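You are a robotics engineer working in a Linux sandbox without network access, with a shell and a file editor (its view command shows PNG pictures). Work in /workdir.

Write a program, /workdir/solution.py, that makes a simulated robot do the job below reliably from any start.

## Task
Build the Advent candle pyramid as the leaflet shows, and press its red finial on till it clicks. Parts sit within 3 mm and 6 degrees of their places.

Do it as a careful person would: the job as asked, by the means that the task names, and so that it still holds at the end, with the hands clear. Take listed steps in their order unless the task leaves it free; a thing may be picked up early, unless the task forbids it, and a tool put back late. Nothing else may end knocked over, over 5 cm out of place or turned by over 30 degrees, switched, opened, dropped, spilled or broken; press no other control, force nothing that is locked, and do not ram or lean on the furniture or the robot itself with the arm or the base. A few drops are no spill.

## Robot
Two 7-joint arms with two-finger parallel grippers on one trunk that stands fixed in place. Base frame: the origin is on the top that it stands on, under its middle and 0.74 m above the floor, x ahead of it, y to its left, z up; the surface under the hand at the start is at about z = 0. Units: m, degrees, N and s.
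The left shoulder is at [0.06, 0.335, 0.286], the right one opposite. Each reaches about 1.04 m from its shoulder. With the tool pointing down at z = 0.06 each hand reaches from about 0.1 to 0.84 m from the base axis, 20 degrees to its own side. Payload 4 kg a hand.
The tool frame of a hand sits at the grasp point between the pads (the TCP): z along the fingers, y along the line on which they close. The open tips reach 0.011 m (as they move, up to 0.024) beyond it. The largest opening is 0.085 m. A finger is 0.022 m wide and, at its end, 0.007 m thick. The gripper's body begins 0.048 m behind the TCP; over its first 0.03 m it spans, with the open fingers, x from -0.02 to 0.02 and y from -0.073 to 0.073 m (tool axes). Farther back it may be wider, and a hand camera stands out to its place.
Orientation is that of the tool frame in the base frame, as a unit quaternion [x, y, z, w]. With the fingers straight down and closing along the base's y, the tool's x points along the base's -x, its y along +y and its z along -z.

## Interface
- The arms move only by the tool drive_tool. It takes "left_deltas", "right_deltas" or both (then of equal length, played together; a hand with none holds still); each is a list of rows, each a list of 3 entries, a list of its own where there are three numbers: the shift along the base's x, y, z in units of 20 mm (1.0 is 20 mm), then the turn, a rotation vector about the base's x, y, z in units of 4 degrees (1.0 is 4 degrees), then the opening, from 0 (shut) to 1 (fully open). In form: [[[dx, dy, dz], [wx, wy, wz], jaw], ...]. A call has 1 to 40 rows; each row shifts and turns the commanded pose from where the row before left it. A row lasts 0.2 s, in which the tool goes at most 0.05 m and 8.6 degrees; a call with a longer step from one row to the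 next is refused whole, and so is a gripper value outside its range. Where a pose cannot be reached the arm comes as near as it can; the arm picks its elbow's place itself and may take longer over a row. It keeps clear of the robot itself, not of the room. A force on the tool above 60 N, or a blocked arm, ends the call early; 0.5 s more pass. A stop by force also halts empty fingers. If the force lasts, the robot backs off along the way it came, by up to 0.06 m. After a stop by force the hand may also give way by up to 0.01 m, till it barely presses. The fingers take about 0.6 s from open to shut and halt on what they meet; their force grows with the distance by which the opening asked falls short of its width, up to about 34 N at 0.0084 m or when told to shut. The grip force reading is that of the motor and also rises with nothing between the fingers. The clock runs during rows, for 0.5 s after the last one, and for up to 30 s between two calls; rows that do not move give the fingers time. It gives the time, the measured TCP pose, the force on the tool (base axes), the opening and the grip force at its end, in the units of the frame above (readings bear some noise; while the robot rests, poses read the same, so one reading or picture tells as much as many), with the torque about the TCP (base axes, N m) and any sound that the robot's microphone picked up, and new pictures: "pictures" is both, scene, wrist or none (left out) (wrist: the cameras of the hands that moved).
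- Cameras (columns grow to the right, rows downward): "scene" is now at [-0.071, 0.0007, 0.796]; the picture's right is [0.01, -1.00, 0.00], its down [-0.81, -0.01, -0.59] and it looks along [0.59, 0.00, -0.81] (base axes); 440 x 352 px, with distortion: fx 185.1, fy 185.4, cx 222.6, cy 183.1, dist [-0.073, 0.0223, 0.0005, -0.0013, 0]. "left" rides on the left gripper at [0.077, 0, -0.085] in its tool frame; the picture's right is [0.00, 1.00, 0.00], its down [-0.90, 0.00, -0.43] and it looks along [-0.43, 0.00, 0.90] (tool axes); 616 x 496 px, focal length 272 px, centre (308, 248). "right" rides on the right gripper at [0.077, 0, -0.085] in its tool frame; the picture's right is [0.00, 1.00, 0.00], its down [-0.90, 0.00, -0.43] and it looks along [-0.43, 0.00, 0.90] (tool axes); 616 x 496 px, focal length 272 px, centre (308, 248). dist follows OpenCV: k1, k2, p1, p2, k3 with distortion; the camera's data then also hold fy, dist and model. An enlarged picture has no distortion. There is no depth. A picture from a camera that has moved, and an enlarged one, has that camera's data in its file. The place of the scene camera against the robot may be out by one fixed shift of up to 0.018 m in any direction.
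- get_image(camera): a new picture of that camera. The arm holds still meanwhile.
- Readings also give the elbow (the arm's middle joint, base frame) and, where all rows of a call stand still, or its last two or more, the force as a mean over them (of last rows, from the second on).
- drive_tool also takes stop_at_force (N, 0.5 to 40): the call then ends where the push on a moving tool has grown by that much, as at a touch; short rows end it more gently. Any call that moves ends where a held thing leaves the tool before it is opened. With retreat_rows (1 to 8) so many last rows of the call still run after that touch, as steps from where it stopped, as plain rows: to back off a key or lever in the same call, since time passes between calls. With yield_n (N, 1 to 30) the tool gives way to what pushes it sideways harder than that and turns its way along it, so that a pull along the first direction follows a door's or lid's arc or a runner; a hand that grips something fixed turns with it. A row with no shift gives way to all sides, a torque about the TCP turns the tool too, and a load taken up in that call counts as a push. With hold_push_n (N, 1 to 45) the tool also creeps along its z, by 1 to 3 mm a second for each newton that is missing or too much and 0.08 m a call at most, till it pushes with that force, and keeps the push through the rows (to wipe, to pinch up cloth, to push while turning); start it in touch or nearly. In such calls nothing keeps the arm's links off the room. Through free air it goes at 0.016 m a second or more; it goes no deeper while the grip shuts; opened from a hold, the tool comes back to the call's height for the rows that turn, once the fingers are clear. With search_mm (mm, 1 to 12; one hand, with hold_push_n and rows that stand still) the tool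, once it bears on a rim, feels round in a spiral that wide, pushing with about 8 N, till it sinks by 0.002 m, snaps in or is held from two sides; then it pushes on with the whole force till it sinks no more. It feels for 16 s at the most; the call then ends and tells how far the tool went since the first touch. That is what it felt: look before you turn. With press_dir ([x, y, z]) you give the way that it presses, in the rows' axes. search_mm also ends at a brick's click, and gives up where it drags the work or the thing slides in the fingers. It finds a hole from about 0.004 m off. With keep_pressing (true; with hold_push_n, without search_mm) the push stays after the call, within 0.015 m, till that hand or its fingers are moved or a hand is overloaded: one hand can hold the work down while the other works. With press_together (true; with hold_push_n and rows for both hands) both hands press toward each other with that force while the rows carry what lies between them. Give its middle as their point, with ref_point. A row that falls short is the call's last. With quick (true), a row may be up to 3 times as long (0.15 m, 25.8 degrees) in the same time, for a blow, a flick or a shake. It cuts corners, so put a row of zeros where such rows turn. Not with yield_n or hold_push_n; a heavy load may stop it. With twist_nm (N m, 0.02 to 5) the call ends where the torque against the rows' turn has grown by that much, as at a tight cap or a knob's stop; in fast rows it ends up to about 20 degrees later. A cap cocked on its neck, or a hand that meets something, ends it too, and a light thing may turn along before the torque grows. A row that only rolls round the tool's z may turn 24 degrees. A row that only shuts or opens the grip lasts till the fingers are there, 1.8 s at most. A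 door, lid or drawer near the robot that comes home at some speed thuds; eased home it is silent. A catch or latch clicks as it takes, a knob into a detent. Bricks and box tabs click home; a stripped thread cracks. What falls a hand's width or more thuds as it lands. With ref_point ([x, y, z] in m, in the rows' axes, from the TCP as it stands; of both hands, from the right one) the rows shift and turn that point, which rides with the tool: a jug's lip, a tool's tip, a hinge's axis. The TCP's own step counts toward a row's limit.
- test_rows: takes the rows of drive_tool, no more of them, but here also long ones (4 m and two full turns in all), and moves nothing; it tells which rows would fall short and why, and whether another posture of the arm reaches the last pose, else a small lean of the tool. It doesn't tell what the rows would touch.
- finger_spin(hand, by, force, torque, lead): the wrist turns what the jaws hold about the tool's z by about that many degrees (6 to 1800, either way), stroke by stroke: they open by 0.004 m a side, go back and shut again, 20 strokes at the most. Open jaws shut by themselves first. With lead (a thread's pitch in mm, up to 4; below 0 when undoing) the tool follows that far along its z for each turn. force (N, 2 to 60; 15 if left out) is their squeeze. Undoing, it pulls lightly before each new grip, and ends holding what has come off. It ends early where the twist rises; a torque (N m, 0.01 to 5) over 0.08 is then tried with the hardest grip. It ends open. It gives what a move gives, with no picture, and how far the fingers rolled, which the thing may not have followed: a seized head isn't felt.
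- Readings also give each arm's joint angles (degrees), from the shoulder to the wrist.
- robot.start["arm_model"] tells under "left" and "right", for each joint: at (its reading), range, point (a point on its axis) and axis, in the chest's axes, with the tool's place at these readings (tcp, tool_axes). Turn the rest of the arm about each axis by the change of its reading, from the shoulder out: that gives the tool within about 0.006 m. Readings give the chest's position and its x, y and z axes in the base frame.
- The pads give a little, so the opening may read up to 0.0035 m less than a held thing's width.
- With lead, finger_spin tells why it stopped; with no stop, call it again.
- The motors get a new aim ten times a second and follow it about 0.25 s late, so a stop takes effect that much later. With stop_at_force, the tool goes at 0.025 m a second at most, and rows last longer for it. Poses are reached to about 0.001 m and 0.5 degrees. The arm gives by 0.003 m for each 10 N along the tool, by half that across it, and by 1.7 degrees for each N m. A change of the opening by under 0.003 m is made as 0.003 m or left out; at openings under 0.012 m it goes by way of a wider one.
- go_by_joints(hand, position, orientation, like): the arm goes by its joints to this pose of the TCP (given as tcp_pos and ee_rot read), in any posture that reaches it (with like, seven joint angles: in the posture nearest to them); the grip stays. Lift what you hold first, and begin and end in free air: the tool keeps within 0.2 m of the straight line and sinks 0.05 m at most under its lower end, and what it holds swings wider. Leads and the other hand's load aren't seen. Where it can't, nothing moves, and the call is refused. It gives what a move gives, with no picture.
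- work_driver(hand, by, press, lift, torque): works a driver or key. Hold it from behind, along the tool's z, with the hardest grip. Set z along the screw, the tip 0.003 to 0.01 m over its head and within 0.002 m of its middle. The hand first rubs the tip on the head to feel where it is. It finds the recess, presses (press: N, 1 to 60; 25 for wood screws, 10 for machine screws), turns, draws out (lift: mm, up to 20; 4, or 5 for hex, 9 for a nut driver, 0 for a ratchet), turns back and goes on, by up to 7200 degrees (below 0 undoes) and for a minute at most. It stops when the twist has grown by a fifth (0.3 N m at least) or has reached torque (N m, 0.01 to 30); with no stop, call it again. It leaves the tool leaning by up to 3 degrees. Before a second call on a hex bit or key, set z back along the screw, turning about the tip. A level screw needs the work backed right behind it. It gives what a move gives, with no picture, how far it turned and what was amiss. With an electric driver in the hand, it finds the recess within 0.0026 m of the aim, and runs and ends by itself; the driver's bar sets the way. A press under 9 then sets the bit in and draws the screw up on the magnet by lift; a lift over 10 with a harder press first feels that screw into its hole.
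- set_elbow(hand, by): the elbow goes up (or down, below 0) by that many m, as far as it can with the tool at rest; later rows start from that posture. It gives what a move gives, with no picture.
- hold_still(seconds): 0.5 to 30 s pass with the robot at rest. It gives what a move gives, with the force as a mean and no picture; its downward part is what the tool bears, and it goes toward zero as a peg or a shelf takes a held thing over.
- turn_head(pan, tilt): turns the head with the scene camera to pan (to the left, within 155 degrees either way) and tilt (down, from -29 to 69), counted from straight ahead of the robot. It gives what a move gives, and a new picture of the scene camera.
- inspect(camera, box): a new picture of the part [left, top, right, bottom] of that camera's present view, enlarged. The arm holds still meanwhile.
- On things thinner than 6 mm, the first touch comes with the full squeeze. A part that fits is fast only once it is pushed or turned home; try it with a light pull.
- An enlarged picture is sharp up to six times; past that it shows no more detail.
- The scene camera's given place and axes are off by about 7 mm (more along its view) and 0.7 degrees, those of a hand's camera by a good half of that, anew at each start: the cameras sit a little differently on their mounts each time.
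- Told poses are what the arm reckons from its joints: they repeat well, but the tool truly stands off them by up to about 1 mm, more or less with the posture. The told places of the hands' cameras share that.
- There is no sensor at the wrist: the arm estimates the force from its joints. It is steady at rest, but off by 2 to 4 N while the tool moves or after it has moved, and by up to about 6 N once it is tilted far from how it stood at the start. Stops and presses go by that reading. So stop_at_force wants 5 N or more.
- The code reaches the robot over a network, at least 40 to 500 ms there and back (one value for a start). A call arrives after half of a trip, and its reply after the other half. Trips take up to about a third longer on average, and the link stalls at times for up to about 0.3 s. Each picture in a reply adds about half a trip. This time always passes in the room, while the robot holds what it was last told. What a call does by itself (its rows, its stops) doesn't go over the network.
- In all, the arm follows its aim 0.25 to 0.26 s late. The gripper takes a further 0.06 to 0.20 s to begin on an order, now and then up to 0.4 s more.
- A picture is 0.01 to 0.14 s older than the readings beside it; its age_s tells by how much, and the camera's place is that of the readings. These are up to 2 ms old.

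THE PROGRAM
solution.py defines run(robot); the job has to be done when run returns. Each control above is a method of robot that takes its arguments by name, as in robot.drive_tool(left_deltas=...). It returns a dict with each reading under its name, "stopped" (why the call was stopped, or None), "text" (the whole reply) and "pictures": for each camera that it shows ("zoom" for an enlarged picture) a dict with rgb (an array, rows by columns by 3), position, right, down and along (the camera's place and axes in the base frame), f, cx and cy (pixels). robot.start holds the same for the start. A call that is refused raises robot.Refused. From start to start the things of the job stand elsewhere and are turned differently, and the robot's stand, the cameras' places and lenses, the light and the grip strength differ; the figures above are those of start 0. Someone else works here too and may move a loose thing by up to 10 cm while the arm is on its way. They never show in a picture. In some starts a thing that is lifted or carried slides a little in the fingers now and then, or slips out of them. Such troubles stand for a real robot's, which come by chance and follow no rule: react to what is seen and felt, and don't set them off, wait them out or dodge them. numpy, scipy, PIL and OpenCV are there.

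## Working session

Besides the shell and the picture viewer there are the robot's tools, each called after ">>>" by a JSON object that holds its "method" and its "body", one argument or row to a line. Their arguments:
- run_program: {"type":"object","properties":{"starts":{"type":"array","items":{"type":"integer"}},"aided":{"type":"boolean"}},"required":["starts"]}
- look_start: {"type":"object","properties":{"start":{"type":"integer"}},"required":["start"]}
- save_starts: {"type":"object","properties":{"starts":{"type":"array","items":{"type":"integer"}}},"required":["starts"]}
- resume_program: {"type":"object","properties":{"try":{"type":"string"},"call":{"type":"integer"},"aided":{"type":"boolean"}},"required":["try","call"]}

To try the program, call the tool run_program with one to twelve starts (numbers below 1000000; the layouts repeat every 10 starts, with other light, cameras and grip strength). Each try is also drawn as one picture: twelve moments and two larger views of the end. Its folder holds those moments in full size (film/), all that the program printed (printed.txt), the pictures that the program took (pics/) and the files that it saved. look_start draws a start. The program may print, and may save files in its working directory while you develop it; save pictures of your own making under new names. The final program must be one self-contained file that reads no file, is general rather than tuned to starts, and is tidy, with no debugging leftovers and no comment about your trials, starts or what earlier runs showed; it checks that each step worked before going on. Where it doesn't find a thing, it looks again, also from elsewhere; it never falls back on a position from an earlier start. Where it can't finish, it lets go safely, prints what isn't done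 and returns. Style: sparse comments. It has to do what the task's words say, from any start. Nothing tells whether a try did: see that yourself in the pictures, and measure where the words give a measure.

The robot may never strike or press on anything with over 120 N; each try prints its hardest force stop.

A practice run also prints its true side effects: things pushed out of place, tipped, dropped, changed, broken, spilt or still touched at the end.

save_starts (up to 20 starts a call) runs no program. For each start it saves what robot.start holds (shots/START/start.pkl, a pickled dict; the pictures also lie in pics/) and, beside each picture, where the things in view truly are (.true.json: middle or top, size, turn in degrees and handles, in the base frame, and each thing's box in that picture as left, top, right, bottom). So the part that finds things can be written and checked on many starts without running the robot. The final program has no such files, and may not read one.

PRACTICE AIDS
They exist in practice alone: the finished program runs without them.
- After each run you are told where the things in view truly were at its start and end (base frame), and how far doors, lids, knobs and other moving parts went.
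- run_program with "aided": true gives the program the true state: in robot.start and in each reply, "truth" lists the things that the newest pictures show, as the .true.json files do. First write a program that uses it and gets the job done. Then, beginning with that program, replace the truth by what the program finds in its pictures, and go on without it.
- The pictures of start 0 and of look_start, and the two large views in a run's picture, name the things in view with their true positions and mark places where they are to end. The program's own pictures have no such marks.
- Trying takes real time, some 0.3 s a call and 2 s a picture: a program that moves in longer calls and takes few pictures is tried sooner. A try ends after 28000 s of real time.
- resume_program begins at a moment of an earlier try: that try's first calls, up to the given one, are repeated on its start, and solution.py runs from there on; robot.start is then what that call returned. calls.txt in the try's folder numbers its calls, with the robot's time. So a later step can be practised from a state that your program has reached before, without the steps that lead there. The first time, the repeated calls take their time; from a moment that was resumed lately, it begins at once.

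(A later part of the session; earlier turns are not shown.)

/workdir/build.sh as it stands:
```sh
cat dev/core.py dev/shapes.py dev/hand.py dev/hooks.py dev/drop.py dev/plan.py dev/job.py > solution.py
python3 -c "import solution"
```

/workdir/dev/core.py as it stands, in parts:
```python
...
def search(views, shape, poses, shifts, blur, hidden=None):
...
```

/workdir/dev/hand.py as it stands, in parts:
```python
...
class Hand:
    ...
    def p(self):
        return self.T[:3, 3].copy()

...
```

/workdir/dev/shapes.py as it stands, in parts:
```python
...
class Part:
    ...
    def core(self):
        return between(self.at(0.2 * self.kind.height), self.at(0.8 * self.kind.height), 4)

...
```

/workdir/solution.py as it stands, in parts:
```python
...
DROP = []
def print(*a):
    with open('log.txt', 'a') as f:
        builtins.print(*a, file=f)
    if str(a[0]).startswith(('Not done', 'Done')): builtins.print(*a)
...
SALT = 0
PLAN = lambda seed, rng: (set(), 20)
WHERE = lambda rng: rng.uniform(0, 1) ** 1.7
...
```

```bash
cd /workdir && sed -n 1,520p dev/job.py
```

```text
# ---------------------------------------------------------------- grips

@dataclass(eq=False)
class Grip:
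    """A pose of the tool, the height on the part at which it grips, and the part's width there."""
    T: np.ndarray
    z: float
    width: float
    play: float = 13.0
    drawback: float = 0.0


def top_grips(part, tip=None):
    kind = part.kind
    tip = kind.tip if tip is None else tip
    spins = range(45, 360, 90) if kind is CROSS else range(0, 360, 15)
    return [Grip(T @ frame((0, 0, tip + reach(kind.width)), DOWN), tip, kind.width) for T in spun(part.T, spins)]


def side_grips(part):
    kind, grips = part.kind, []
    for z in {*kind.holds, *np.arange(5, kind.height - 10, 12)}:
        width = kind.girth(z)
        for depth, yaw, slant in product((7, 4.5, 2), (0, 180), (0, -20, 20, -40, 40)):
            T = tool(part.at(z), bearing(part.T[:3, 2]) + yaw) @ frame(R=turn(y=slant))
            T = backed(T, reach(width) - depth)
            if width < 60 and T[:3, 2] @ part.T[:3, 2] > -0.77:
                drawback = abs(slant) / 4 + 10 * (z not in kind.holds) + 20 * (not top_is_free(kind, inv(T) @ part.T))
                grips.append(Grip(T, z, width, drawback=drawback))
    return grips


def covered_to(grip):
    """Up to what height the fingers cover a part that sits so between them."""
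    return apply(inv(grip), list(product((-11, 11), [0], (4, 24))))[:, 2].max()


def top_is_free(kind, grip):
    return grip[2, 2] > -0.2 and covered_to(grip) < max(kind.tip, 8)


def held_by_top(hand):
    return hand.grip[2, 2] < -0.85


def hover(kind, T):
    return backed(T, max(kind.height - kind.tip + 15, 45))


def clear_height(boxes, T, cloud):
    T = raised(T, max(0, BASE_TOP + 15 - lowest(boxes, T)))
    while clearance(boxes, T, cloud) < 14:
        T = raised(T, 8)
    return T[2, 3]


def over(hand, T, parts):
    """The pose, raised till the hand and its load are higher than all these parts."""
    top = max((p.cloud[:, 2].max() for p in parts), default=0) + 10
    return raised(T, max(0, top - lowest(hand.boxes(), T)))


# ---------------------------------------------------------------- the job

class Job:
    def __init__(self, robot):
        self.troubles = (Trouble, robot.Refused)
        self.hands = [Hand(robot, "left"), Hand(robot, "right")]
        self.active, self.shaken = self.hands[0], False
        self.base, self.trays, self.parts, self.seats = upright(480, 0, BASE_TOP), {}, [], leaflet()
        self.turntable = next(seat for seat in self.seats if seat.kind is TURNTABLE)

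    # ------------------------------------------------------------ what is where

    def known(self, without=None):
        gone = [without] + [hand.part for hand in self.hands]
        return [p for p in self.parts if p.state != "lost" and p not in gone]

    def cloud(self, without=None):
        return np.concatenate([np.zeros((0, 3))] + [p.cloud for p in self.known(without)])

    def headroom(self, X):
        """How high the lowest of these points is above the table, the trays and the base."""
        ground = BASE_TOP * (np.hypot(*apply(inv(self.base), X)[:, :2].T) < 101)
        for T, size in self.trays.values():
            ground = np.maximum(ground, TRAY_TOP * np.all(np.abs(apply(inv(T), X)[:, :2]) < np.add(size, 1), 1))
        return (X[:, 2] - ground).min()

    def room(self, part, X):
        """How far these points are, seen from above, from the other parts and from the steps that they lie beside."""
        things = [self.cloud(part)]
        if X[:, 2].min() < TRAY_TOP:
            things += [apply(self.base, circle(100, 100, 0))]
            things += [apply(T, rectangle(*size).cloud) for T, size in self.trays.values()]
        return cdist(X[:, :2], np.concatenate(things)[:, :2]).min(1)

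    def goal(self, seat):
        T = seat.on.part.T if seat.on else self.base
        return upright(*T[:3, 3], yaw_of(T)) @ seat.offset

    def note_move(self, seat, by):
        """Notes that the part in a seat, or the base for none, has moved with all that it bears."""
        if seat:
            seat.part.T = by @ seat.part.T
        else:
            self.base = by @ self.base
        for borne in self.seats:
            if borne.on is seat and borne.part:
                self.note_move(borne, by)

    # ------------------------------------------------------------ moving about

    def travel(self, hand, goal):
        """Rises till the way is clear, crosses over while turning, and comes down."""
        if lean_of(goal) < 10 and hand.joints[5] < 0:
            hand.unwind()
        boxes, cloud = hand.boxes(), self.cloud()
        for _ in range(2):
            way = hand.way_to(goal)
            z = maximum_filter1d([clear_height(boxes, T, cloud) for T in way], 3)
            z = np.minimum(np.maximum.accumulate(z), np.maximum.accumulate(z[::-1])[::-1])
            if hand.go(*[raised(T, h - T[2, 3]) for T, h in zip(way, z)], goal):
                break
            if dist(hand.p, goal[:3, 3]) < 4:
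                return
        raise Trouble(f"the {hand.name} hand did not get to {goal[:3, 3].round()}")

    def park(self, hand):
        rest = tool((450, 400 * hand.side, 300), 120 * hand.side)
        if dist(hand.p, rest[:3, 3]) > 10:
            self.travel(hand, rest)

    def other(self, hand):
        return self.hands[hand is self.hands[0]]

    def use(self, hand):
        self.park(self.other(hand))
        self.active = hand
        return hand

    def hand_for(self, spot):
        return self.use(self.hands[int(spot[1] < 0)])

    def choose(self, hand, grips, part):
        """Of these grips, one that the arm reaches and that leaves the most room round the hand."""
        cloud = self.cloud(part)

        def cost(grip):
            boxes = hand_boxes(grip.width + grip.play)
            room = min(clearance(boxes, grip.T, cloud[cloud[:, 2] > lowest(boxes, grip.T)]), 14) + grip.play
            return grip.drawback + abs(hand.yaw(grip.T) - 180 * hand.side) / 40 + lean_of(grip.T) / 10 - room

        for grip in sorted((g for g in grips if hand.can_turn_to(g.T)), key=cost):
            if lean_of(grip.T) < 10 or hand.can_reach(grip.T):
                b = hand_boxes(grip.width + grip.play); print(' chose z %.0f play %.0f drawback %.0f room %.1f' % (grip.z, grip.play, grip.drawback, clearance(b, grip.T, cloud[cloud[:, 2] > lowest(b, grip.T)])))  #D
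                return grip
        raise Trouble(f"the {hand.name} hand has no way to the {part.kind.name}")

    def clear_grips(self, part, grips):
        """Those of the grips with which the hand meets nothing, each opened as wide as there is room for."""
        cloud = self.cloud(part)

        def is_clear(grip):
            boxes = hand_boxes(grip.width + grip.play)
            return (self.headroom(corners(boxes, grip.T)) > 0.5 and clearance(boxes[4:], grip.T, part.cloud) > 1
                    and all(clearance(boxes, backed(grip.T, back), cloud) > 1 for back in (0, 25, 50)))

        tries = ([grip, replace(grip, play=6.0)] for grip in grips if lean_of(grip.T) < 50)
        return [grip for widths in tries if (grip := next(filter(is_clear, widths), None))]

    # ------------------------------------------------------------ finding things

    def find_base(self, hand):
        whole = Group([(BASE_RIM, np.eye(4)), (BASE, np.eye(4))]
                      + [(s.kind.shape, inv(self.base) @ s.part.T) for s in self.seats if s.part])
        hand.jaw = 1.0
        for x, y, yaw in ((500, 0, 180), (480, 100, 110), (480, -100, 250)):
            self.travel(hand, tool((x, y * hand.side, 320), yaw * hand.side))
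            views = [hand.look()]
            T, _ = search(views, whole, spun(self.base, range(-42, 45, 6)), grid(220, 4), 4)
            T, score = search(views, whole, spun(T, range(-44, 45, 2)), grid(8, 1.5), 1.5, hand.hidden)
            print('base', hand.name, T[:3, 3], 'yaw %.1f score %.2f' % (yaw_of(T), score)); keep(views[0], 'base', pose=T)  #D
            if score > 0.3:
                T, _ = fit(views, whole, T, (3, 3, 0, 0, 0, 2), hidden=hand.hidden)
                return self.note_move(None, T @ inv(self.base))
        raise Trouble("the base is not to be seen")

    def calibrate(self, hand):
        """Finds how the camera truly sits on the hand, from the base's holes seen from several sides."""
        self.find_base(self.use(hand))
        seen = []

        def misfit(x):
            T, mount, out = upright(x[6], x[7], BASE_TOP, x[8]), screw(x), []
            for view, spot, uv in seen:
                view.T, X = view.told @ mount, apply(T, spot)
                out.append((view.project(X) - uv) / view.scale(X))
            return np.append(out, x[:6] * [0.03, 0.03, 0.03, 0.3, 0.3, 0.3])

        for yaw, rise, back, aside in ((225, 150, 0, 0), (260, 100, 50, 0), (180, 190, 0, 60), (180, 90, 50, 0),
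                                       (135, 170, 30, -60), (90, 110, 50, 0), (45, 190, 0, 0)):
            yaw *= hand.side
            self.travel(hand, tool(self.base[:3, 3] + [*(polar(back, yaw) + polar(aside, yaw + 90)), rise], yaw))
            view = hand.look(self.base[:3, 3], 190)
            T, _ = search([view], BASE, spun(self.base, (-2, 0, 2)), grid(20, 1.5), 1.5, hand.hidden)
            T, _ = fit([view], BASE, T, (9, 9, 9, 2, 2, 5), hidden=hand.hidden)
            for *spot, r in BASE_HOLES:
                U, share = fit([view], hole(r), T @ frame(spot), (1, 1, 0, 0, 0, 0), (1.0, 0.8), hand.hidden)
                uv = view.project(U[:3, 3])
                if share > 0.65 and view.shows(uv, 15):
                    seen.append((view, spot, uv))
            guess = [0] * 6 + [*self.base[:2, 3], yaw_of(self.base)]
            best = least_squares(misfit, guess, loss="soft_l1", f_scale=0.2)
            hand.mount, self.base = screw(best.x), upright(*best.x[6:8], BASE_TOP, best.x[8])
        print('cal', hand.name, len(seen), best.x.round(2), best.fun.std().round(3))  #D
        hand.calibrated = len(seen) >= 25 and best.fun.std() < 0.5
        if not hand.calibrated:
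            hand.mount = np.eye(4)
            raise Trouble(f"the {hand.name} camera's views of the base do not agree")

    def survey(self, hand, shift):
        """Finds the tray on this hand's side. Returns what seems to stand there."""
        views, s = [], hand.side
        hand.jaw = 1.0
        for x, y, yaw in ((490, 400, 180), (500, 200, 20)):
            self.travel(hand, tool((x - abs(shift), s * (y + shift), 300), s * yaw))
            views.append(hand.look())
        poses = spun(upright(470, 315 * s, TRAY_TOP), range(-20, 21, 2))
        trays = [(*search(views, rectangle(*size), poses, grid(130, 4), 4), size) for size in TRAY_SIZES]
        T, score, size = max(trays, key=lambda tray: tray[1])
        self.trays[s] = fit(views, rectangle(*size), T, (4, 4, 0, 0, 0, 2), (5, 3, 2), hand.hidden)[0], size
        print('tray', self.trays[s][0][:3, 3], 'yaw %.1f score %.2f' % (yaw_of(self.trays[s][0]), score), size)  #D
        return [sighting for kind in KINDS for sighting in
                sweep(views, kind, standing(kind, kind.stock), T[:2, 3], (150, 150), 4 if kind.wide else 2)]

    def take_stock(self):
        """Finds the parts that wait on the trays."""
        kept = [p for p in self.parts if p.state != "stocked"]
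        for shift in (0, -40, 40):
            sightings = [s for hand in (self.active, self.other(self.active))
                         for s in self.survey(self.use(hand), shift)]
            self.parts = list(kept)
            for score, part in sorted(sightings, key=lambda s: -s[0]):
                kind = part.kind
                free = all(dist(part.T[:2, 3], p.T[:2, 3]) > max(kind.radius, p.kind.radius) + 5 for p in self.parts)
                if score > 0.4 and free and sum(p.kind is kind for p in self.parts) < kind.count:
                    self.parts.append(part)
            print('found', len(self.parts), ' '.join('%s %.2f' % (p.kind.name[:3], s) for s, p in sorted(sightings, key=lambda s: -s[0]) if p in self.parts))  #D
            if len(self.parts) == len(self.seats):
                break

    def measure(self, hand, part, radius=7):
        """Looks at a standing part and corrects its pose. Returns the picture, or None if the part is not there."""
        kind, view = part.kind, hand.look_at(part, radius + 4)
        yaws = {TURNTABLE: range(-60, 60, 3), CROSS: range(-6, 7), FAN: range(-18, 18)}.get(kind, [0])
        T, score = search([view], kind.shape, spun(part.T, yaws), grid(radius, 1), 1, hand.hidden)
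        T, _ = fit([view], kind.shape, T, (3, 3, 0.1, 0.1, 0.1, 3 * kind.wide), hidden=hand.hidden)
        print(' measure', kind.name, T[:3, 3], 'moved', T[:3, 3] - part.T[:3, 3], 'yaw %.1f score %.2f share %.2f' % (yaw_of(T), score, _)); keep(view, kind.name + '_measure', pose=T, tool=hand.T, gap=hand.gap)  #D
        if score < 0.33:
            return None
        part.T = upright(*T[:2, 3], part.T[2, 3], yaw_of(T))
        return view

    def find_mark(self, hand, seat, T, mark):
        view = hand.look(T[:3, 3], 190 if mark is POSTS else 50)
        yaws = range(-3, 4) if mark is POSTS else [0]
        U, score = search([view], mark, spun(T, yaws), grid(6, 0.7), 0.7, hand.hidden)
        U, _ = fit([view], mark, U, (3, 3, 0.1, 0, 0, 3 if mark is POSTS else 0), hidden=hand.hidden)
        print(' seat yaw %.0f' % hand.yaw(hand.T), U[:3, 3], 'moved', U[:3, 3] - T[:3, 3], 'score %.2f share %.2f' % (score, _)); keep(view, seat.kind.name + '_seat', pose=U, tool=hand.T, gap=hand.gap, grip=hand.grip, mark=[k for k, v in globals().items() if v is mark])  #D
        if score < 0.33:
            raise Trouble(f"the seat of the {seat.kind.name} is not where it was")
        return U

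    def find_turn(self, hand):
        """Sees how the turntable stands, by its holes and the singers in them."""
        T = self.turntable.part.T
        borne = [(s.kind.shape, s.offset) for s in self.seats if s.on is self.turntable and s.part]
        whole, view = Group([(TURNTABLE.shape, np.eye(4)), *borne]), hand.look(T[:3, 3] + [0, 0, 25], 130)
        U, _ = search([view], whole, spun(T, range(-180, 180, 4)), grid(4, 2), 2, hand.hidden)
        U, score = search([view], whole, spun(U, range(-3, 4)), grid(2, 1), 1, hand.hidden)
        U, _ = fit([view], whole, U, (2, 2, 0.1, 0, 0, 3), hidden=hand.hidden)
        print(' turn %.1f moved' % wrap(yaw_of(U) - yaw_of(self.base), 120), U[:3, 3] - T[:3, 3], 'by %.1f score %.2f' % (yaw_of(U @ inv(T)), score)); keep(view, 'turntable_turn', pose=U)  #D
        if score < 0.3:
            raise Trouble("the turntable is not where it was")
        spin = wrap(yaw_of(U) - yaw_of(T), 120 if sum(shape is SINGER.shape for shape, _ in borne) % 3 == 0 else 360)
        self.note_move(self.turntable, upright(*U[:2, 3], T[2, 3], yaw_of(T) + spin) @ inv(T))

    def check_grip(self, hand):
        """Looks whether the held part has slid or swung in the fingers, and corrects its pose there."""
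        kind, grip = hand.part.kind, hand.grip
        views = [hand.look_at(Part(kind, hand.T @ grip), 12)]
        views[0].T = LENS @ hand.mount
        poses = spun(grip, range(-14, 15, 2)) if kind.wide else [
            about((0, 0, 24), turn(x=roll)) @ grip for roll in (0, -1.5, 1.5, -3, 3)]
        slack = np.array([0.02, 1, 2, 0.1, 0.02, 3] if kind.wide else [0.02, 1, 2, 1.5, 0.02, 0])
        slides = np.array(list(product([0], (0, -1, 1), np.arange(-5, 13, 0.5))))
        G, score = search(views, kind.shape, poses, slides, 1, hand.hidden)
        swung = [about((0, 0, 18), turn(y=swing)) @ G for swing in range(-16, 17)]
        S, better = search(views, kind.shape, swung, np.array(list(product((0, -1, 1), [0], range(-4, 5)))), 1,
                           hand.hidden)
        if better > score + 0.1:
            G, _ = fit(views, kind.shape, S, np.maximum(slack, (0.5, 0, 0, 0, 3, 0)), hidden=hand.hidden)
            print('SWUNG')  #D
        else:
            G, _ = fit(views, kind.shape, G, slack, hidden=hand.hidden)
            if abs(G[2, 3] - grip[2, 3]) > 1.5: print('SLID')  #D
            if abs(G[2, 3] - grip[2, 3]) < 1.5:
                G[2, 3] = grip[2, 3]
        print(' grip', grip[:3, 3], 'moved', G[:3, 3] - grip[:3, 3], rotvec(G[:3, :3] @ grip[:3, :3].T), 'score %.2f share %.2f gap %.1f' % (score, _, hand.gap), '| slid', S[:3, 3] - grip[:3, 3], rotvec(S[:3, :3] @ grip[:3, :3].T), '%.2f vs %.2f share 0' % (better, score)); keep(views[0], kind.name + '_grip', pose=G, slid=S, before=grip, gap=hand.gap)  #D
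        if max(score, better) > 0.33:
            hand.grip = G
        if score > 0.45:
            hand.middle = apply(G, (0, 0, kind.tip))[1]

    # ------------------------------------------------------------ fallen parts

    def look_round(self, hand, part, poses):
        views = []
        for T in poses:
            self.travel(hand, T)
            views.append(hand.look_at(part, 25))
        return views

    def is_loose(self, found):
        """Whether a sighting is clear of the parts whose places are known."""
        return all(cdist(found.core, p.core).min() > 10 for p in self.known())

    def suspects(self, part, poses):
        """What may be a fallen part: first round where it was last, then all over the table."""
        kind, last = part.kind, np.clip(part.middle[:2], (380, -450), (560, 450))
        odd = resting(kind, (18, 50), (30, 55, 75, 115)) + resting(kind, (45, 75, 105, 135, 165), (0, *kind.lies))
        areas = [(last, (135, 225), poses), (last, (45, 290), poses + odd)]
        areas += [(centre, (135, 225), poses) for centre in product((540, 330), (0, 330, -330))]
        for centre, yaws, poses in areas:
            hand, views = self.hand_for(centre), []
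            hand.jaw = 1.0
            for yaw in yaws:
                self.travel(hand, tool((*centre, 280), yaw * hand.side))
                views.append(hand.look())
                keep(views[-1], kind.name + '_seek', known=[(p.kind.name, p.T) for p in self.known()], poses=len(poses))  #D
            t0 = _time.process_time()  #D
            sightings = (p for score, p in sweep(views, kind, poses, centre, (150, 150), 3) if score > 0.2)
            rated = [(refine(views, p, [1.5]), p) for p in distinct(filter(self.is_loose, sightings), 16, [0.5])]
            print(' seek', centre, '%.0fs' % (_time.process_time() - t0), ' '.join('%d,%d,%d:%.2f' % (*p.middle, s) for s, p in sorted(rated, key=lambda r: -r[0])[:8]))  #D
            yield from [p for rating, p in sorted(rated, key=lambda r: -r[0]) if rating > 0.08 and self.is_loose(p)][:6]

    def examine(self, guess, poses):
        """Finds from close by how a part lies. Returns None if there is no such part."""
        kind, hand = guess.kind, self.hand_for(guess.middle)
        spot = (*np.clip(guess.middle[:2], (340, -600), (640, 600)), guess.middle[2] + 110)
        near = [p for p in self.known() if dist(p.middle[:2], spot[:2]) < 100] + [guess]
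        hand.jaw = 1.0
        views = self.look_round(hand, guess, [over(hand, tool(spot, a * hand.side), near) for a in (260, 160, 60)])
        rivals = [guess, Part(kind, guess.T @ about((0, 0, kind.height / 2), turn(x=180)))]
        rivals += distinct((p for _, p in sweep(views, kind, poses, guess.middle[:2], (0, 0), 2)), 4, [0, 1])
        rated = [(refine(views, p, (3, 2, 1)), p) for p in rivals]
        best = max(rated, key=lambda r: r[0]); print(' examine', kind.name, best[1].middle, 'tilt %.1f' % tilt_of(best[1].T), 'axis', best[1].T[:3, 2], 'low %.1f' % best[1].cloud[:, 2].min(), np.array([(r[0], 1) for r in rated]).ravel()); [keep(v, kind.name + '_examine%d' % k, pose=best[1].T) for k, v in enumerate(views)]  #D
        rated = [(rating * sum(len(outline(v, kind.shape, p.T)[0]) for v in views) ** 0.5, p)
                 for rating, p in rated if rating > 0.15 and self.is_loose(p)]
        return max(rated, key=lambda r: r[0])[1] if rated else None

    def seek(self, part, seat):
        kind, ruled_out = part.kind, []
        levels = {0, 18, max(18, round(self.goal(seat)[2, 3]))}
        poses = [T for z in levels for T in standing(kind, z)] + resting(kind, levels, kind.lies)
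        expected, part.state = [Part(kind, part.T)] * (part.state == "fallen"), "lost"
        for guess in chain(expected, self.suspects(part, poses)):
            if all(dist(guess.middle, spot) > 12 for spot in ruled_out):
                ruled_out.append(guess.middle)
                if found := self.examine(guess, poses):
                    part.T, part.state = found.T, "fallen"
                    return
        raise Impasse(f"the fallen {kind.name} is nowhere to be seen")

    def retrieve(self, part, seat):
        """Picks up a fallen part, or else draws it toward a place where that can be done."""
        self.seek(part, seat)
        hand = self.hand_for(part.middle)
        grips = top_grips(part) + top_grips(part, part.kind.tip + 3) + (side_grips(part) if tilt_of(part.T) > 35 else [])
        grips = self.clear_grips(part, [grip for grip in grips if hand.can_turn_to(grip.T)])
        print(' clear grips', len(grips))  #D
        if not grips:
            return self.drag(hand, part)
        grip = self.choose(hand, grips, part)
        hand.jaw = (grip.width + grip.play) / 85
        self.travel(hand, backed(grip.T, 50))
        self.grasp(hand, part, grip)
        hand.go(raised(hand.aim, 30), step=7)

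    def drag(self, hand, part):
        """Rolls or slides a part a little toward free room, with the shut fingertips on top of it."""
        X = part.cloud
        tops = X[X[:, 2] > X[:, 2].max() - 1.5]
        strokes = {}
        for heading, ahead, top in product(range(0, 360, 30), (0, 5), tops[::len(tops) // 6 + 1]):
            way = np.append(polar(1, heading), 0)
            gain = np.minimum(self.room(part, part.core + 10 * way), 40).mean()
            for yaw in (heading, heading + 180):
                T = tool(top + ahead * way + [0, 0, reach(0)], yaw)
                start, end = (Grip(frame(s * way) @ T, 0, -6, 6, ahead / 5 - 10 * gain) for s in (0, 20 - 2 * ahead))
                if len(self.clear_grips(part, [start, end])) == 2:
                    strokes[start] = end.T[:3, 3] - T[:3, 3]
        start = self.choose(hand, strokes, part)
        hand.jaw = 0.0
        self.travel(hand, raised(start.T, 15))
        hand.feel((0, 0, -20))
        print(' drag', strokes[start], 'touch', hand.p - start.T[:3, 3])  #D
        hand.go(frame(strokes[start] - [0, 0, 1.2]) @ hand.aim, step=3, touching=True, stop_at_force=15)
        hand.go(raised(hand.aim, 30), step=5)
        part.T = frame(strokes[start] / 2) @ part.T

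    def lay_down(self, hand):
        """Lays the held part across a free patch of the table."""
        part, (x, _, z) = hand.part, hand.grip[:3, 2]
        level = frame(R=turn(y=0 if part.kind.wide else np.clip(wrap(bearing((x, z)), 180), -40, 40)))
        poses = [tool((345, y, 0), yaw * hand.side) @ level for y in range(-120, 121, 30) for yaw in (90, 270)]
        poses = [raised(T, -lowest(hand.boxes(), T)) for T in poses]
        T = max(poses, key=lambda T: self.room(part, Part(part.kind, T @ hand.grip).cloud).min())
        print(' lay down', T[:3, 3], 'lean %.0f' % lean_of(T))  #D
        self.travel(hand, raised(T, 40))
        hand.feel((0, 0, -42))
        part.T, part.state = hand.T @ hand.grip, "fallen"
        self.release(hand, 60)

    def hand_over(self, giver):
        """Passes a part that is held by its side to the other hand, which takes it by its top."""
        part, taker, s = giver.part, self.other(giver), giver.side
        kind, along = part.kind, giver.grip[:3, 2]
        lean, tip = np.degrees(np.arccos(-along[2])) / 2, max(kind.tip, covered_to(giver.grip) + 1)
        offer = tool((470, 20 * s, 150), s * (270 if along[0] < 0 else 90), (-s * lean, 0))
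        take = tool((470, -20 * s, 150), -s * 180, (s * lean, 0))
        rise = max(clear_height(hand.boxes(), T, self.cloud()) for hand, T in ((giver, offer), (taker, take))) - 130
        self.travel(giver, raised(offer, rise))
        part.T = giver.T @ giver.grip

        def top_grip():
            return min(top_grips(part, tip), key=lambda grip: np.linalg.norm(rotvec(grip.T[:3, :3] @ take[:3, :3].T)))

        self.active, taker.jaw = taker, 1.0
        views = self.look_round(taker, part, spun(backed(top_grip().T, kind.height - tip + 50), (-50, 50, 0)))
        T, _ = search(views, kind.shape, [part.T], cube(5, 1.5), 2)
        T, score = search(views, kind.shape, [T], cube(3, 0.5), 1)
        T, _ = fit(views, kind.shape, T, (2, 2, 2, 0.5, 0.1, 0.1))
        print(' offered', kind.name, T[:3, 3] - part.T[:3, 3], rotvec(T[:3, :3] @ part.T[:3, :3].T), 'score %.2f share %.2f' % (score, _)); [keep(v, kind.name + '_offered%d' % k, pose=T, before=part.T) for k, v in enumerate(views)]  #D
        if score < 0.25:
            self.lay_down(self.use(giver))
            return
        part.T = T
        self.grasp(taker, part, top_grip())
        self.release(giver, 80)

    # ------------------------------------------------------------ handling parts

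    def grasp(self, hand, part, grip):
        T = grip.T @ frame((0, -hand.middle, 0))
        near, hand.jaw = backed(T, 12), (grip.width + grip.play) / 85
        hand.go(backed(T, (T[:3, 3] - hand.p) @ T[:3, 2]), near, step=20)
        hand.settle(np.zeros(3), near[:3, 3])
        hand.feel(12 * T[:3, 2], 4)
        if dist(hand.p, T[:3, 3]) > 3:
            raise Trouble(f"the fingers met something beside the {part.kind.name}")
        hand.open_to(0)
        print(' closed yaw %.0f lean %.0f gap %.1f' % (hand.yaw(T), lean_of(T), hand.gap), hand.force, 'off', hand.p - T[:3, 3])  #D
        if abs(hand.gap - grip.width) > 4 or hand.gap < 3.5:
            raise Trouble(f"the fingers did not close on the {part.kind.name}")
        hand.take(part, grip.z)

    def release(self, hand, back):
        hand.part = None
        hand.open_to(hand.gap + 12)
        hand.go(backed(hand.aim, back), step=12)

    def pick(self, part, seat):
        hand, kind = self.hand_for(part.middle), part.kind
        grip = self.choose(hand, top_grips(part), part)
        hand.jaw, above = (grip.width + grip.play) / 85, hover(kind, grip.T)
        near = [p for p in self.parts if p.state == "stocked" and dist(p.T[:2, 3], part.T[:2, 3]) < 200]
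        self.travel(hand, over(hand, above, near))
        view = self.measure(hand, part)
        if view and hand.p[2] > above[2, 3] + 10:
            hand.go(above, step=25)
            view = self.measure(hand, part)
        if not view:
            raise Trouble(f"the {kind.name} is not where it was")
        part.home, grips = part.T, top_grips(part)
        if kind is SINGER and (face := facing(view, part.T)) is not None:
            part.T = face
            grips = [g for g in grips if hand.can_turn_to(self.goal(seat) @ inv(face) @ g.T)]
        self.grasp(hand, part, self.choose(hand, grips, part))
        hand.go(raised(hand.aim, 20), step=7)

    def next_part(self, seat):
        """The part for a seat: a fallen one first, else the nearest."""
        goal = self.goal(seat)
        if all(p.state == "seated" for p in self.parts if p.kind is seat.kind):
            self.parts.append(Part(seat.kind, goal, state="lost"))
        return min((p for p in self.parts if p.kind is seat.kind and p.state != "seated"),
                   key=lambda p: (p.state == "stocked", dist(p.T[:2, 3], goal[:2, 3])))

    def fetch(self, seat):
        """Returns a hand that holds a part for this seat by its top."""
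        for _ in range(14):
            hand = next((self.use(hand) for hand in self.hands if hand.part), None)
            if not hand:
                part = self.next_part(seat)
                (self.pick if part.state == "stocked" else self.retrieve)(part, seat)
            elif held_by_top(hand):
                return hand
            elif top_is_free(seat.kind, hand.grip):
                self.hand_over(hand)
            else:
                self.lay_down(hand)
        raise Impasse(f"the fingers cannot get at the fallen {seat.kind.name}")

    def pose_for(self, hand, goal):
        """The pose of the tool that sets the held part at a goal, if need be turned another way."""
        kind = hand.part.kind
        exact, turned = ([Grip(T @ inv(hand.grip), kind.tip, kind.width) for T in spun(goal, np.arange(0, 360, step))]
```

```bash
cd /workdir && sed -n 520,760p dev/job.py; cat dev/hooks.py dev/drop.py dev/plan.py dev/plan_drops4.py
```

```text
        exact, turned = ([Grip(T @ inv(hand.grip), kind.tip, kind.width) for T in spun(goal, np.arange(0, 360, step))]
                         for step in (kind.period or 15, 15))
        return self.choose(hand, exact if any(hand.can_turn_to(g.T) for g in exact) else turned, hand.part).T

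    def place(self, hand, seat):
        part, kind, goal = hand.part, seat.kind, self.goal(seat)
        pose = self.pose_for(hand, goal)
        spin = inv(goal) @ pose @ hand.grip
        above = raised(pose, max(50, kind.gates[0] + 20))
        aside = above @ frame((-kind.aside[0], kind.aside[1] * hand.side, 0))
        self.travel(hand, over(hand, aside, [p for p in self.parts if p.state == "seated"]))
        goal = self.find_mark(hand, seat, goal, seat.mark)
        if hand.p[2] > aside[2, 3] + 10 and not kind.wide:
            hand.go(aside, step=25)
            goal = self.find_mark(hand, seat, goal, seat.mark)
        centres = [goal[:3, 3]] * len(kind.gates)
        if kind is CROSS:
            collar = raised(np.eye(4), kind.gates[1])
            centres[:2] = [(inv(collar) @ self.find_mark(hand, seat, collar @ goal, SPINDLE))[:3, 3]] * 2
        if kind.wide:
            hand.go(raised(above, hand.p[2] - above[2, 3]), step=25)
        self.check_grip(hand)
        hand.go(raised(goal @ spin @ inv(hand.grip), kind.gates[0] + 10), step=15)
        self.insert(hand, (goal @ spin)[:3, :3], centres)
        part.T, part.state, seat.part = goal @ spin, "seated", part
        self.release(hand, max(kind.height - kind.tip + 15, 45))

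    def insert(self, hand, R, centres):
        """Lowers the held part onto its seat. Where it catches, it is lifted, looked at and tried a little aside."""
        kind = hand.part.kind
        ends = [gate + 3 for gate in kind.gates[1:]] + [-1.5]
        for k, (centre, gate, end) in enumerate(zip(centres, kind.gates, ends)):
            for aside in [(0, 0, 0)] * 2 + circle(1.2, 6, 0) + circle(2.4, 0 if k else 10, 0):
                foot, spot = hand.grip[:3, 3], centre + aside + [0, 0, gate + 3]
                if k == 0:
                    hand.settle(foot, spot)
                elif dist(apply(hand.T, foot)[:2], spot[:2]) > 0.7:
                    hand.bring(foot, spot, touching=True)
                start, before = hand.aim, apply(hand.T, foot) - centre
                stopped = hand.feel((0, 0, end - before[2]))
                print(' insert gate', gate, before, '->', apply(hand.T, foot) - centre, hand.force, bool(stopped))  #D
                if apply(hand.T, foot)[2] - centre[2] < max(end, 0) + (5 if kind is FINIAL else 2.5):
                    break
                hand.go(start, step=4, touching=k > 0)
                self.check_grip(hand)
                held = hand.aim @ hand.grip
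                if np.linalg.norm(rotvec(R @ held[:3, :3].T)) > 1.5:
                    hand.go(frame(held[:3, 3], R) @ inv(hand.grip), touching=k > 0)
            else:
                raise Trouble(f"the {kind.name} did not go in")

    def check_seat(self, hand, seat, yaw):
        """Looks at a seated part, from several sides if need be. Returns the picture, or None if the part is gone."""
        part, kind = seat.part, seat.kind
        for _ in range(3):
            T = hover(kind, tool(part.at(kind.tip + reach(kind.width)), yaw))
            if dist(hand.p, T[:3, 3]) > 10 or abs(wrap(hand.yaw(hand.aim) - yaw)) > 5:
                self.travel(hand, raised(T, clear_height(hand.boxes(), T, self.cloud()) - T[2, 3]))
            if view := self.measure(hand, part, 5):
                return view
            yaw = hand.next_yaw()
        part.state, seat.part, seat.done = "lost", None, False

    def twist(self, hand, part, by):
        """Takes a seated part again and moves it in its plane."""
        grips = [g for g in top_grips(part)
                 if hand.can_turn_to(by @ g.T) and abs(hand.yaw(by @ g.T) - hand.yaw(g.T)) < 150]
        grip = self.choose(hand, self.clear_grips(part, grips), part)
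        hand.jaw = (grip.width + grip.play) / 85
        self.travel(hand, hover(part.kind, grip.T))
        self.grasp(hand, part, grip)
        spot = (by @ part.T @ inv(hand.grip))[:2, 3]
        hand.go(frame((*spot, hand.aim[2, 3]), (by @ hand.aim)[:3, :3]), touching=True)
        hand.part = None
        hand.open_to(grip.width + grip.play)
        hand.go(hover(part.kind, hand.aim), step=12)

    def align(self, hand, seat):
        """Checks that a part stands in its seat, and turns it the way that the leaflet shows."""
        part, kind, yaw = seat.part, seat.kind, hand.yaw(hand.aim)
        for allowed in np.arange(2, 6, 0.4):
            view = self.check_seat(hand, seat, yaw)
            if not view:
                raise Slip(f"the {kind.name} has not stayed in its seat")
            if kind is SINGER:
                face, yaw = facing(view, part.T), hand.next_yaw()
                if face is None:
                    continue
                self.find_turn(hand)
                part.T = face
            spin = wrap(yaw_of(self.goal(seat)) - yaw_of(part.T), kind.period) if kind.period else 0.0
            print(' check', kind.name, 'off', part.T[:3, 3] - self.goal(seat)[:3, 3], 'error %.1f orbit 0' % spin)  #D
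            if abs(spin) < allowed:
                return
            by = about(part.T[:3, 3], turn(z=np.clip(spin, -120, 120)))
            self.twist(hand, part, by)
            part.T, yaw = by @ part.T, hand.yaw(hand.aim)
        raise Trouble(f"the {kind.name} does not face the right way")

    def lead_back(self, hand):
        """The turntable gives way to a touch. It is led back by a singer, or else by its hub."""
        table = self.turntable.part
        handles = [s.part for s in self.seats if s.kind is SINGER and s.part] or [table]
        for _ in range(6):
            off = wrap(yaw_of(self.base) - yaw_of(table.T), 120)
            handle = max(handles, key=lambda p: len(self.clear_grips(p, top_grips(p))))
            if abs(off) < 3 or not self.clear_grips(handle, top_grips(handle)):
                return
            print(' lead back %.1f' % off)  #D
            by = about(table.T[:3, 3], turn(z=np.clip(off, -20, 20)))
            self.twist(hand, handle, by)
            self.note_move(self.turntable, by)
            self.find_turn(hand)

    def press(self, hand, part):
        finger, top = np.array([0, 3.5, reach(0)]), part.at(part.kind.height)
        hand.open_to(0)
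        hand.settle(finger, top + [0, 0, 7])
        start, rest = hand.aim, hand.force[2]
        for depth in np.arange(1.5, 40, 1.5):
            stopped = hand.go(raised(start, -depth), touching=True)
            print(' press', apply(hand.T, finger) - top, hand.force)  #D
            if stopped or hand.clicked or hand.force[2] - rest > 50 or apply(hand.T, finger)[2] < top[2] - 8:
                break
        hand.go(raised(start, 20), step=6)
        hand.open_to(30)
        if not hand.clicked:
            raise Trouble("the finial did not click")

    def fill(self, seat):
        print(seat.kind.name, 'call', _n[0])  #D
        if not seat.part:
            self.place(self.fetch(seat), seat)
        hand = self.active
        self.align(hand, seat)
        if seat.kind is SINGER:
            self.lead_back(hand)
        if seat.kind is FINIAL and not any(h.clicked for h in self.hands):
            self.press(hand, seat.part)
            self.align(hand, seat)
        seat.done = True

    # ------------------------------------------------------------ the whole

    def review(self, hand):
        """After a fall, checks what has been built, as far as it is not covered."""
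        filled = [s for s in self.seats if s.part]
        if covers := [s for s in filled if s.kind in (CROSS, FAN)]:
            covers[-1].done = False
            return
        if self.turntable.part:
            self.find_turn(hand)
        for seat in filled:
            if seat is not self.turntable and not self.check_seat(hand, seat, hand.yaw(hand.aim)):
                print(f"A {seat.kind.name} has been knocked out of its seat.")
        if self.turntable.part:
            self.lead_back(hand)

    def back_off(self):
        hand = self.active
        if hand.part and hand.part.state != "seated":
            hand.go(raised(hand.aim, 40), step=10)
        else:
            self.release(hand, 60)

    def look_again(self):
        """After a trouble, sees how things now stand."""
        self.back_off()
        if not self.parts:
            return
        hand = self.use(self.other(self.active) if self.active.part else self.active)
        self.find_base(hand)
        if self.shaken:
            self.review(hand)
            self.shaken = False
        elif not self.other(hand).part and all(p.state in ("stocked", "seated") for p in self.parts):
            self.take_stock()

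    def advance(self):
        for hand in self.hands:
            if not hand.calibrated:
                self.calibrate(hand)
        if not self.parts:
            self.take_stock()
        for seat in self.seats:
            if not seat.done:
                self.fill(seat)

    def build(self):
        for attempt in range(20):
            try:
                if attempt:
                    self.look_again()
                return self.advance()
            except self.troubles as trouble:
                print("Trouble:", trouble)
                self.shaken |= isinstance(trouble, Slip)
        raise Impasse("too many troubles")

    def stand_clear(self, hand):
        """Sets down what the hand still holds, and takes the hand away."""
        if hand.part and held_by_top(hand) and hand.part.home is not None:
            self.travel(self.use(hand), raised(self.pose_for(hand, hand.part.home), 40))
            hand.feel((0, 0, -42))
            self.release(hand, 60)
        elif hand.part:
            self.lay_down(self.use(hand))
        self.park(hand)


def run(robot):
    robot = spy(robot)  #D
    job = Job(robot)
    attach(job)  #D
    try:
        job.build()
        print("Done: the pyramid stands and its finial has clicked.")
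    except Impasse as impasse:
        print(f"Not done, as {impasse}. Still to be set:", ", ".join(s.kind.name for s in job.seats if not s.done))
    finally:
        for step in (job.back_off, *(partial(job.stand_clear, hand) for hand in (job.active, job.other(job.active)))):
            try:
                step()
            except job.troubles as trouble:
                print("Trouble:", trouble)


import pickle, builtins, time as _time
np.set_printoptions(precision=2, suppress=True, linewidth=200)
_n = [0]
DROP = []
def print(*a):
    with open('log.txt', 'a') as f:
        builtins.print(*a, file=f)
    if str(a[0]).startswith(('Not done', 'Done')): builtins.print(*a)
def keep(view, name, **extra):
    name = '%03d_%s' % (_n[0], name)
    ok, png = cv2.imencode('.png', view.rgb.astype('u1'))
    pickle.dump(dict(png=png, T=view.T, told=view.told, f=view.f, centre=view.centre, **extra), open(name + '.pkl', 'wb'))
class spy:
    def __init__(self, robot): self.robot = robot; self.start = robot.start; self.Refused = robot.Refused; pickle.dump((0, 'start', {}, {k: v for k, v in robot.start.items() if k not in ('pictures', 'truth')}), open('calls.pk', 'wb'))
    def __getattr__(self, name):
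        def call(**kw):
            r = DROP[0](self.robot, name, kw) if DROP else None
            r = r or getattr(self.robot, name)(**kw)
            _n[0] += 1
            if name not in ('inspect', 'get_image'):
                with open('calls.pk', 'ab') as f:
                    pickle.dump((_n[0], name, kw, {k: v for k, v in r.items() if k not in ('pictures', 'truth')}), f)
            odd = [l for l in r['text'].split('\n') if not l.startswith(('time', 'left_', 'right_', 'chest', 'head', 'left joints', 'right joints')) and l.strip()]
            if name not in ('inspect', 'get_image') and (r.get('stopped') or odd):
                print('   [%d %s] %s' % (_n[0], name, ' / '.join(l[:170] for l in odd)))
            return r
        return call
import os, re, traceback
class NoGrip(Exception): pass
def attach(job):
    m = re.search(r'start(\d+)', os.getcwd())
    seed = int(m[1]) if m else int(abs(job.hands[0].p.sum()) * 1000)
    rng = np.random.default_rng(seed + SALT)
    plan, upto = PLAN(seed, rng)
    print('plan', os.getcwd(), sorted(plan), upto)
    job.all_seats = job.seats
    current, done = [None], set()
    fill = job.fill
    def filled(seat):
        current[0] = job.all_seats.index(seat)
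        if current[0] >= upto or (seat.on and not seat.on.part): return
        return fill(seat)
    job.fill = filled
    persist = job.persist
    def persisted(step, *args):
        try: return persist(step, *args)
        except (Trouble, NoGrip):
            print('GAVE UP', current[0])
            if current[0] is None or current[0] > 15: raise Trouble('gave up')
            for hand in job.hands:
                try: job.stand_clear(hand)
                except Trouble as t: print('Trouble', t)
            job.parts = [p for p in job.parts if p.state in ("stocked", "seated")]
            job.all_seats = job.all_seats
            if not plan - done: raise Trouble('gave up')
    job.persist = persisted
    def drop(robot, name, kw):
        hand = job.active
        rows = kw.get(hand.name + '_deltas') if name == 'drive_tool' else None
        if not rows or not hand.part or current[0] not in plan - done: return
        run = np.cumsum([np.hypot(*r[0][:2]) * 20 for r in rows])
        if run[-1] < 60: return
        done.add(current[0])
        k = int(np.searchsorted(run, run[-1] * WHERE(rng)))
        wide = min(1, (hand.gap + 8) / 85)
        rows = rows[:k] + [[s, w, wide] for s, w, _ in rows[k:k + 2]] + [[[0, 0, 0], [0, 0, 0], wide]] * 2 + [[[0, 0, 0], [0, 0, 0], 0]] * 3
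        r = dict(robot.drive_tool(**{hand.name + '_deltas': rows[-40:]}))
        r['stopped'] = r['text'] = 'the held thing left the tool'
        print('DROP', hand.part.kind.name, 'row', k, np.array(r[hand.name + '_tcp_pos']) * 1000)
        return r
    DROP.append(drop)
SALT = 0
PLAN = lambda seed, rng: (set(), 20)
WHERE = lambda rng: rng.uniform(0, 1) ** 1.7
SALT = 0
PLAN = lambda seed, rng: ({int(rng.integers(0, 4)), int(rng.integers(5, 8)), int(rng.integers(8, 12)), int(rng.integers(12, 16))}, 16)
WHERE = lambda rng: rng.uniform(0, 1) ** 1.7
```

```bash
cd /workdir && cat dev/stats.py dev/story.py
```

```text
import sys, glob, re, numpy as np, collections as C
np.set_printoptions(precision=2, suppress=True, linewidth=200)
S=C.defaultdict(lambda: C.defaultdict(list))
vec=lambda s:[np.array(v.split(),float) for v in re.findall(r'\[([-\d\. e]+)\]',s)]
for r in sys.argv[1:]:
  for d in sorted(glob.glob('/workdir/runs/%03d_*'%int(r))):
    kind=None; notes=[]; placed=False
    for l in open(d+'/log.txt'):
        m=re.match(r'(\w+) call',l)
        if m: kind=m[1]; placed=False
        if l.startswith(('Trouble','SLID','Not done')): notes.append('%s:%s'%(kind,l.strip()[:70]))
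        if not kind: continue
        K=S[kind]
        if l.startswith(' measure'): K['after' if placed else 'pick'].append(float(re.search(r'score (\S+)',l)[1]))
        if l.startswith(' seat'): K['seat'].append(float(re.search(r'score (\S+)',l)[1]))
        if l.startswith(' grip'):
            m=re.search(r'(\S+) vs (\S+)',l); K['slid'].append(float(m[1])-float(m[2])); K['y'].append(vec(l)[1][1]); K['n'].append(1)
        if l.startswith(' insert'):
            placed=True; v=vec(l); K['ins'].append(1); K['F'].append(v[2][2])
        if l.startswith(' closed') and placed: K['regrip'].append(1)
        if l.startswith(' check'): K['off'].append(np.hypot(*vec(l)[0][:2])); K['err'].append(float(re.search(r'error (\S+)',l)[1]))
    if notes: print(d.split('/')[-1], ' | '.join(notes[:8]))
for k,K in S.items():
    f=lambda n,g:'%.2f'%g(K[n]) if K[n] else '-'
    print('%-9s n %3d ins %3d regrip %d | min pick %s seat %s after %s | slid max %s | y sd %s | off max %s err sd %s max %s | F max %s'%(k,len(K['n']),len(K['ins']),len(K['regrip']),f('pick',min),f('seat',min),f('after',min),f('slid',max),f('y',np.std),f('off',max),f('err',np.std),f('err',lambda x:np.abs(x).max()),f('F',max)))
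import sys, glob, re
# one compact line per recovery attempt
for d in sorted(glob.glob('/workdir/runs/%03d_start%s'%(int(sys.argv[1]), sys.argv[2] if len(sys.argv)>2 else '*'))):
    print('==',d.split('/')[-1]); cur=[]; on=False; last=None; rep=0; n=0
    def flush():
        global cur,last,rep,n
        if cur:
            key=cur[-1][:30]
            rep=rep+1 if key==last and 'DROP' not in cur[0] else 0
            if rep<2: print(' '.join(cur)[:330])
            elif rep==2: print('  ...')
            last=key
        cur=[]
    for l in open(d+'/log.txt'):
        l=re.sub(r'\s+',' ',l.strip()); l=re.sub(r'(\d\d)\.\d*',r'\1',l).replace('[ ','[')
        if l.startswith('DROP'): flush(); cur=[l]; on=True; last=None; continue
        if l.startswith('GAVE'): flush(); print(l); on=False; continue
        if l.startswith('Trouble'):
            on=True
            if cur and cur[0].startswith('DROP') and len(cur)==1: continue
            cur.append('!'+l[9:70]); flush(); continue
        if not on: continue
        if re.match(r'\w+ call',l): cur.append('  @'+l.split()[-1])
        elif l.startswith('examine'):
            m=re.search(r'(\[.*?\]) tilt (\S+).*low (\S+) \[(.*)\]',l); v=[float(x) for x in m[4].split()]; s=max(a*b for a,b in zip(v[::2],v[1::2]))
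            cur.append('X%.2f'%s if s<0.2 else 'ex%s t%s low%s %.2f'%(m[1],m[2],m[3],s))
        elif l.startswith('clear grips'): cur.append('grips%s'%l.split()[2])
        elif l.startswith('closed'): cur.append('closed(%s,%s)'%(l.split()[4],l.split()[6]))
        elif l.startswith('insert'): cur.append('i')
        elif l.startswith('SLID'): cur.append('SLID')
        elif l.startswith('test') and 'short' in l: cur.append('t-')
        elif l.startswith('check'): cur.append('OK'); flush(); on=False
        elif l.startswith('[') and 'left the tool' not in l and 'as was asked' not in l: cur.append(l[:90])
    flush()
```

```bash
cd /workdir && sed -i 's/len(seen) >= 25 and/len(seen) >= 15 and/' dev/job.py && cat > dev/drop.py <<'EOF'
import os, re, traceback
def attach(job):
    m = re.search(r'start(\d+)', os.getcwd())
    seed = int(m[1]) if m else int(abs(job.hands[0].p.sum()) * 1000)
    rng = np.random.default_rng(seed + SALT)
    plan, upto = PLAN(seed, rng)
    print('plan', os.getcwd(), seed, sorted(plan), upto)
    current, done = [None], set()
    fill = job.fill
    def filled(seat):
        current[0] = job.seats.index(seat)
        if current[0] >= upto or current[0] in SKIP(seed):
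            seat.done = True
            return
        return fill(seat)
    job.fill = filled
    def drop(robot, name, kw):
        hand = job.active
        rows = kw.get(hand.name + '_deltas') if name == 'drive_tool' else None
        if not rows or not hand.part or current[0] not in plan - done: return
        run = np.cumsum([np.hypot(*r[0][:2]) * 20 for r in rows])
        if run[-1] < 60: return
        done.add(current[0])
        k = int(np.searchsorted(run, run[-1] * WHERE(rng)))
        wide = min(1, (hand.gap + 8) / 85)
        rows = rows[:k] + [[s, w, wide] for s, w, _ in rows[k:k + 2]] + [[[0, 0, 0], [0, 0, 0], wide]] * 2 + [[[0, 0, 0], [0, 0, 0], 0]] * 3
        r = dict(robot.drive_tool(**{hand.name + '_deltas': rows[-40:]}))
        r['stopped'] = r['text'] = 'the held thing left the tool'
        print('DROP', hand.part.kind.name, 'row', k, np.array(r[hand.name + '_tcp_pos']) * 1000)
        return r
    DROP.append(drop)
    EXTRA(job, seed, rng)
SKIP = lambda seed: ()
EXTRA = lambda job, seed, rng: None
EOF
cat > clean.sh <<'EOF'
cat dev/core.py dev/shapes.py dev/hand.py dev/job.py | grep -v '#D$' > solution.py
python3 -c "import solution"
EOF
cp dev/job.py dev/job_v3a.py
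sh clean.sh && python3 -m pyflakes solution.py 2>&1 | head; awk 'length > 120 {print FILENAME": "FNR": "length}' solution.py; wc -l solution.py
sh build.sh
```

```text
python3.13: No module named pyflakes
solution.py: 1152: 121
1503 solution.py
```

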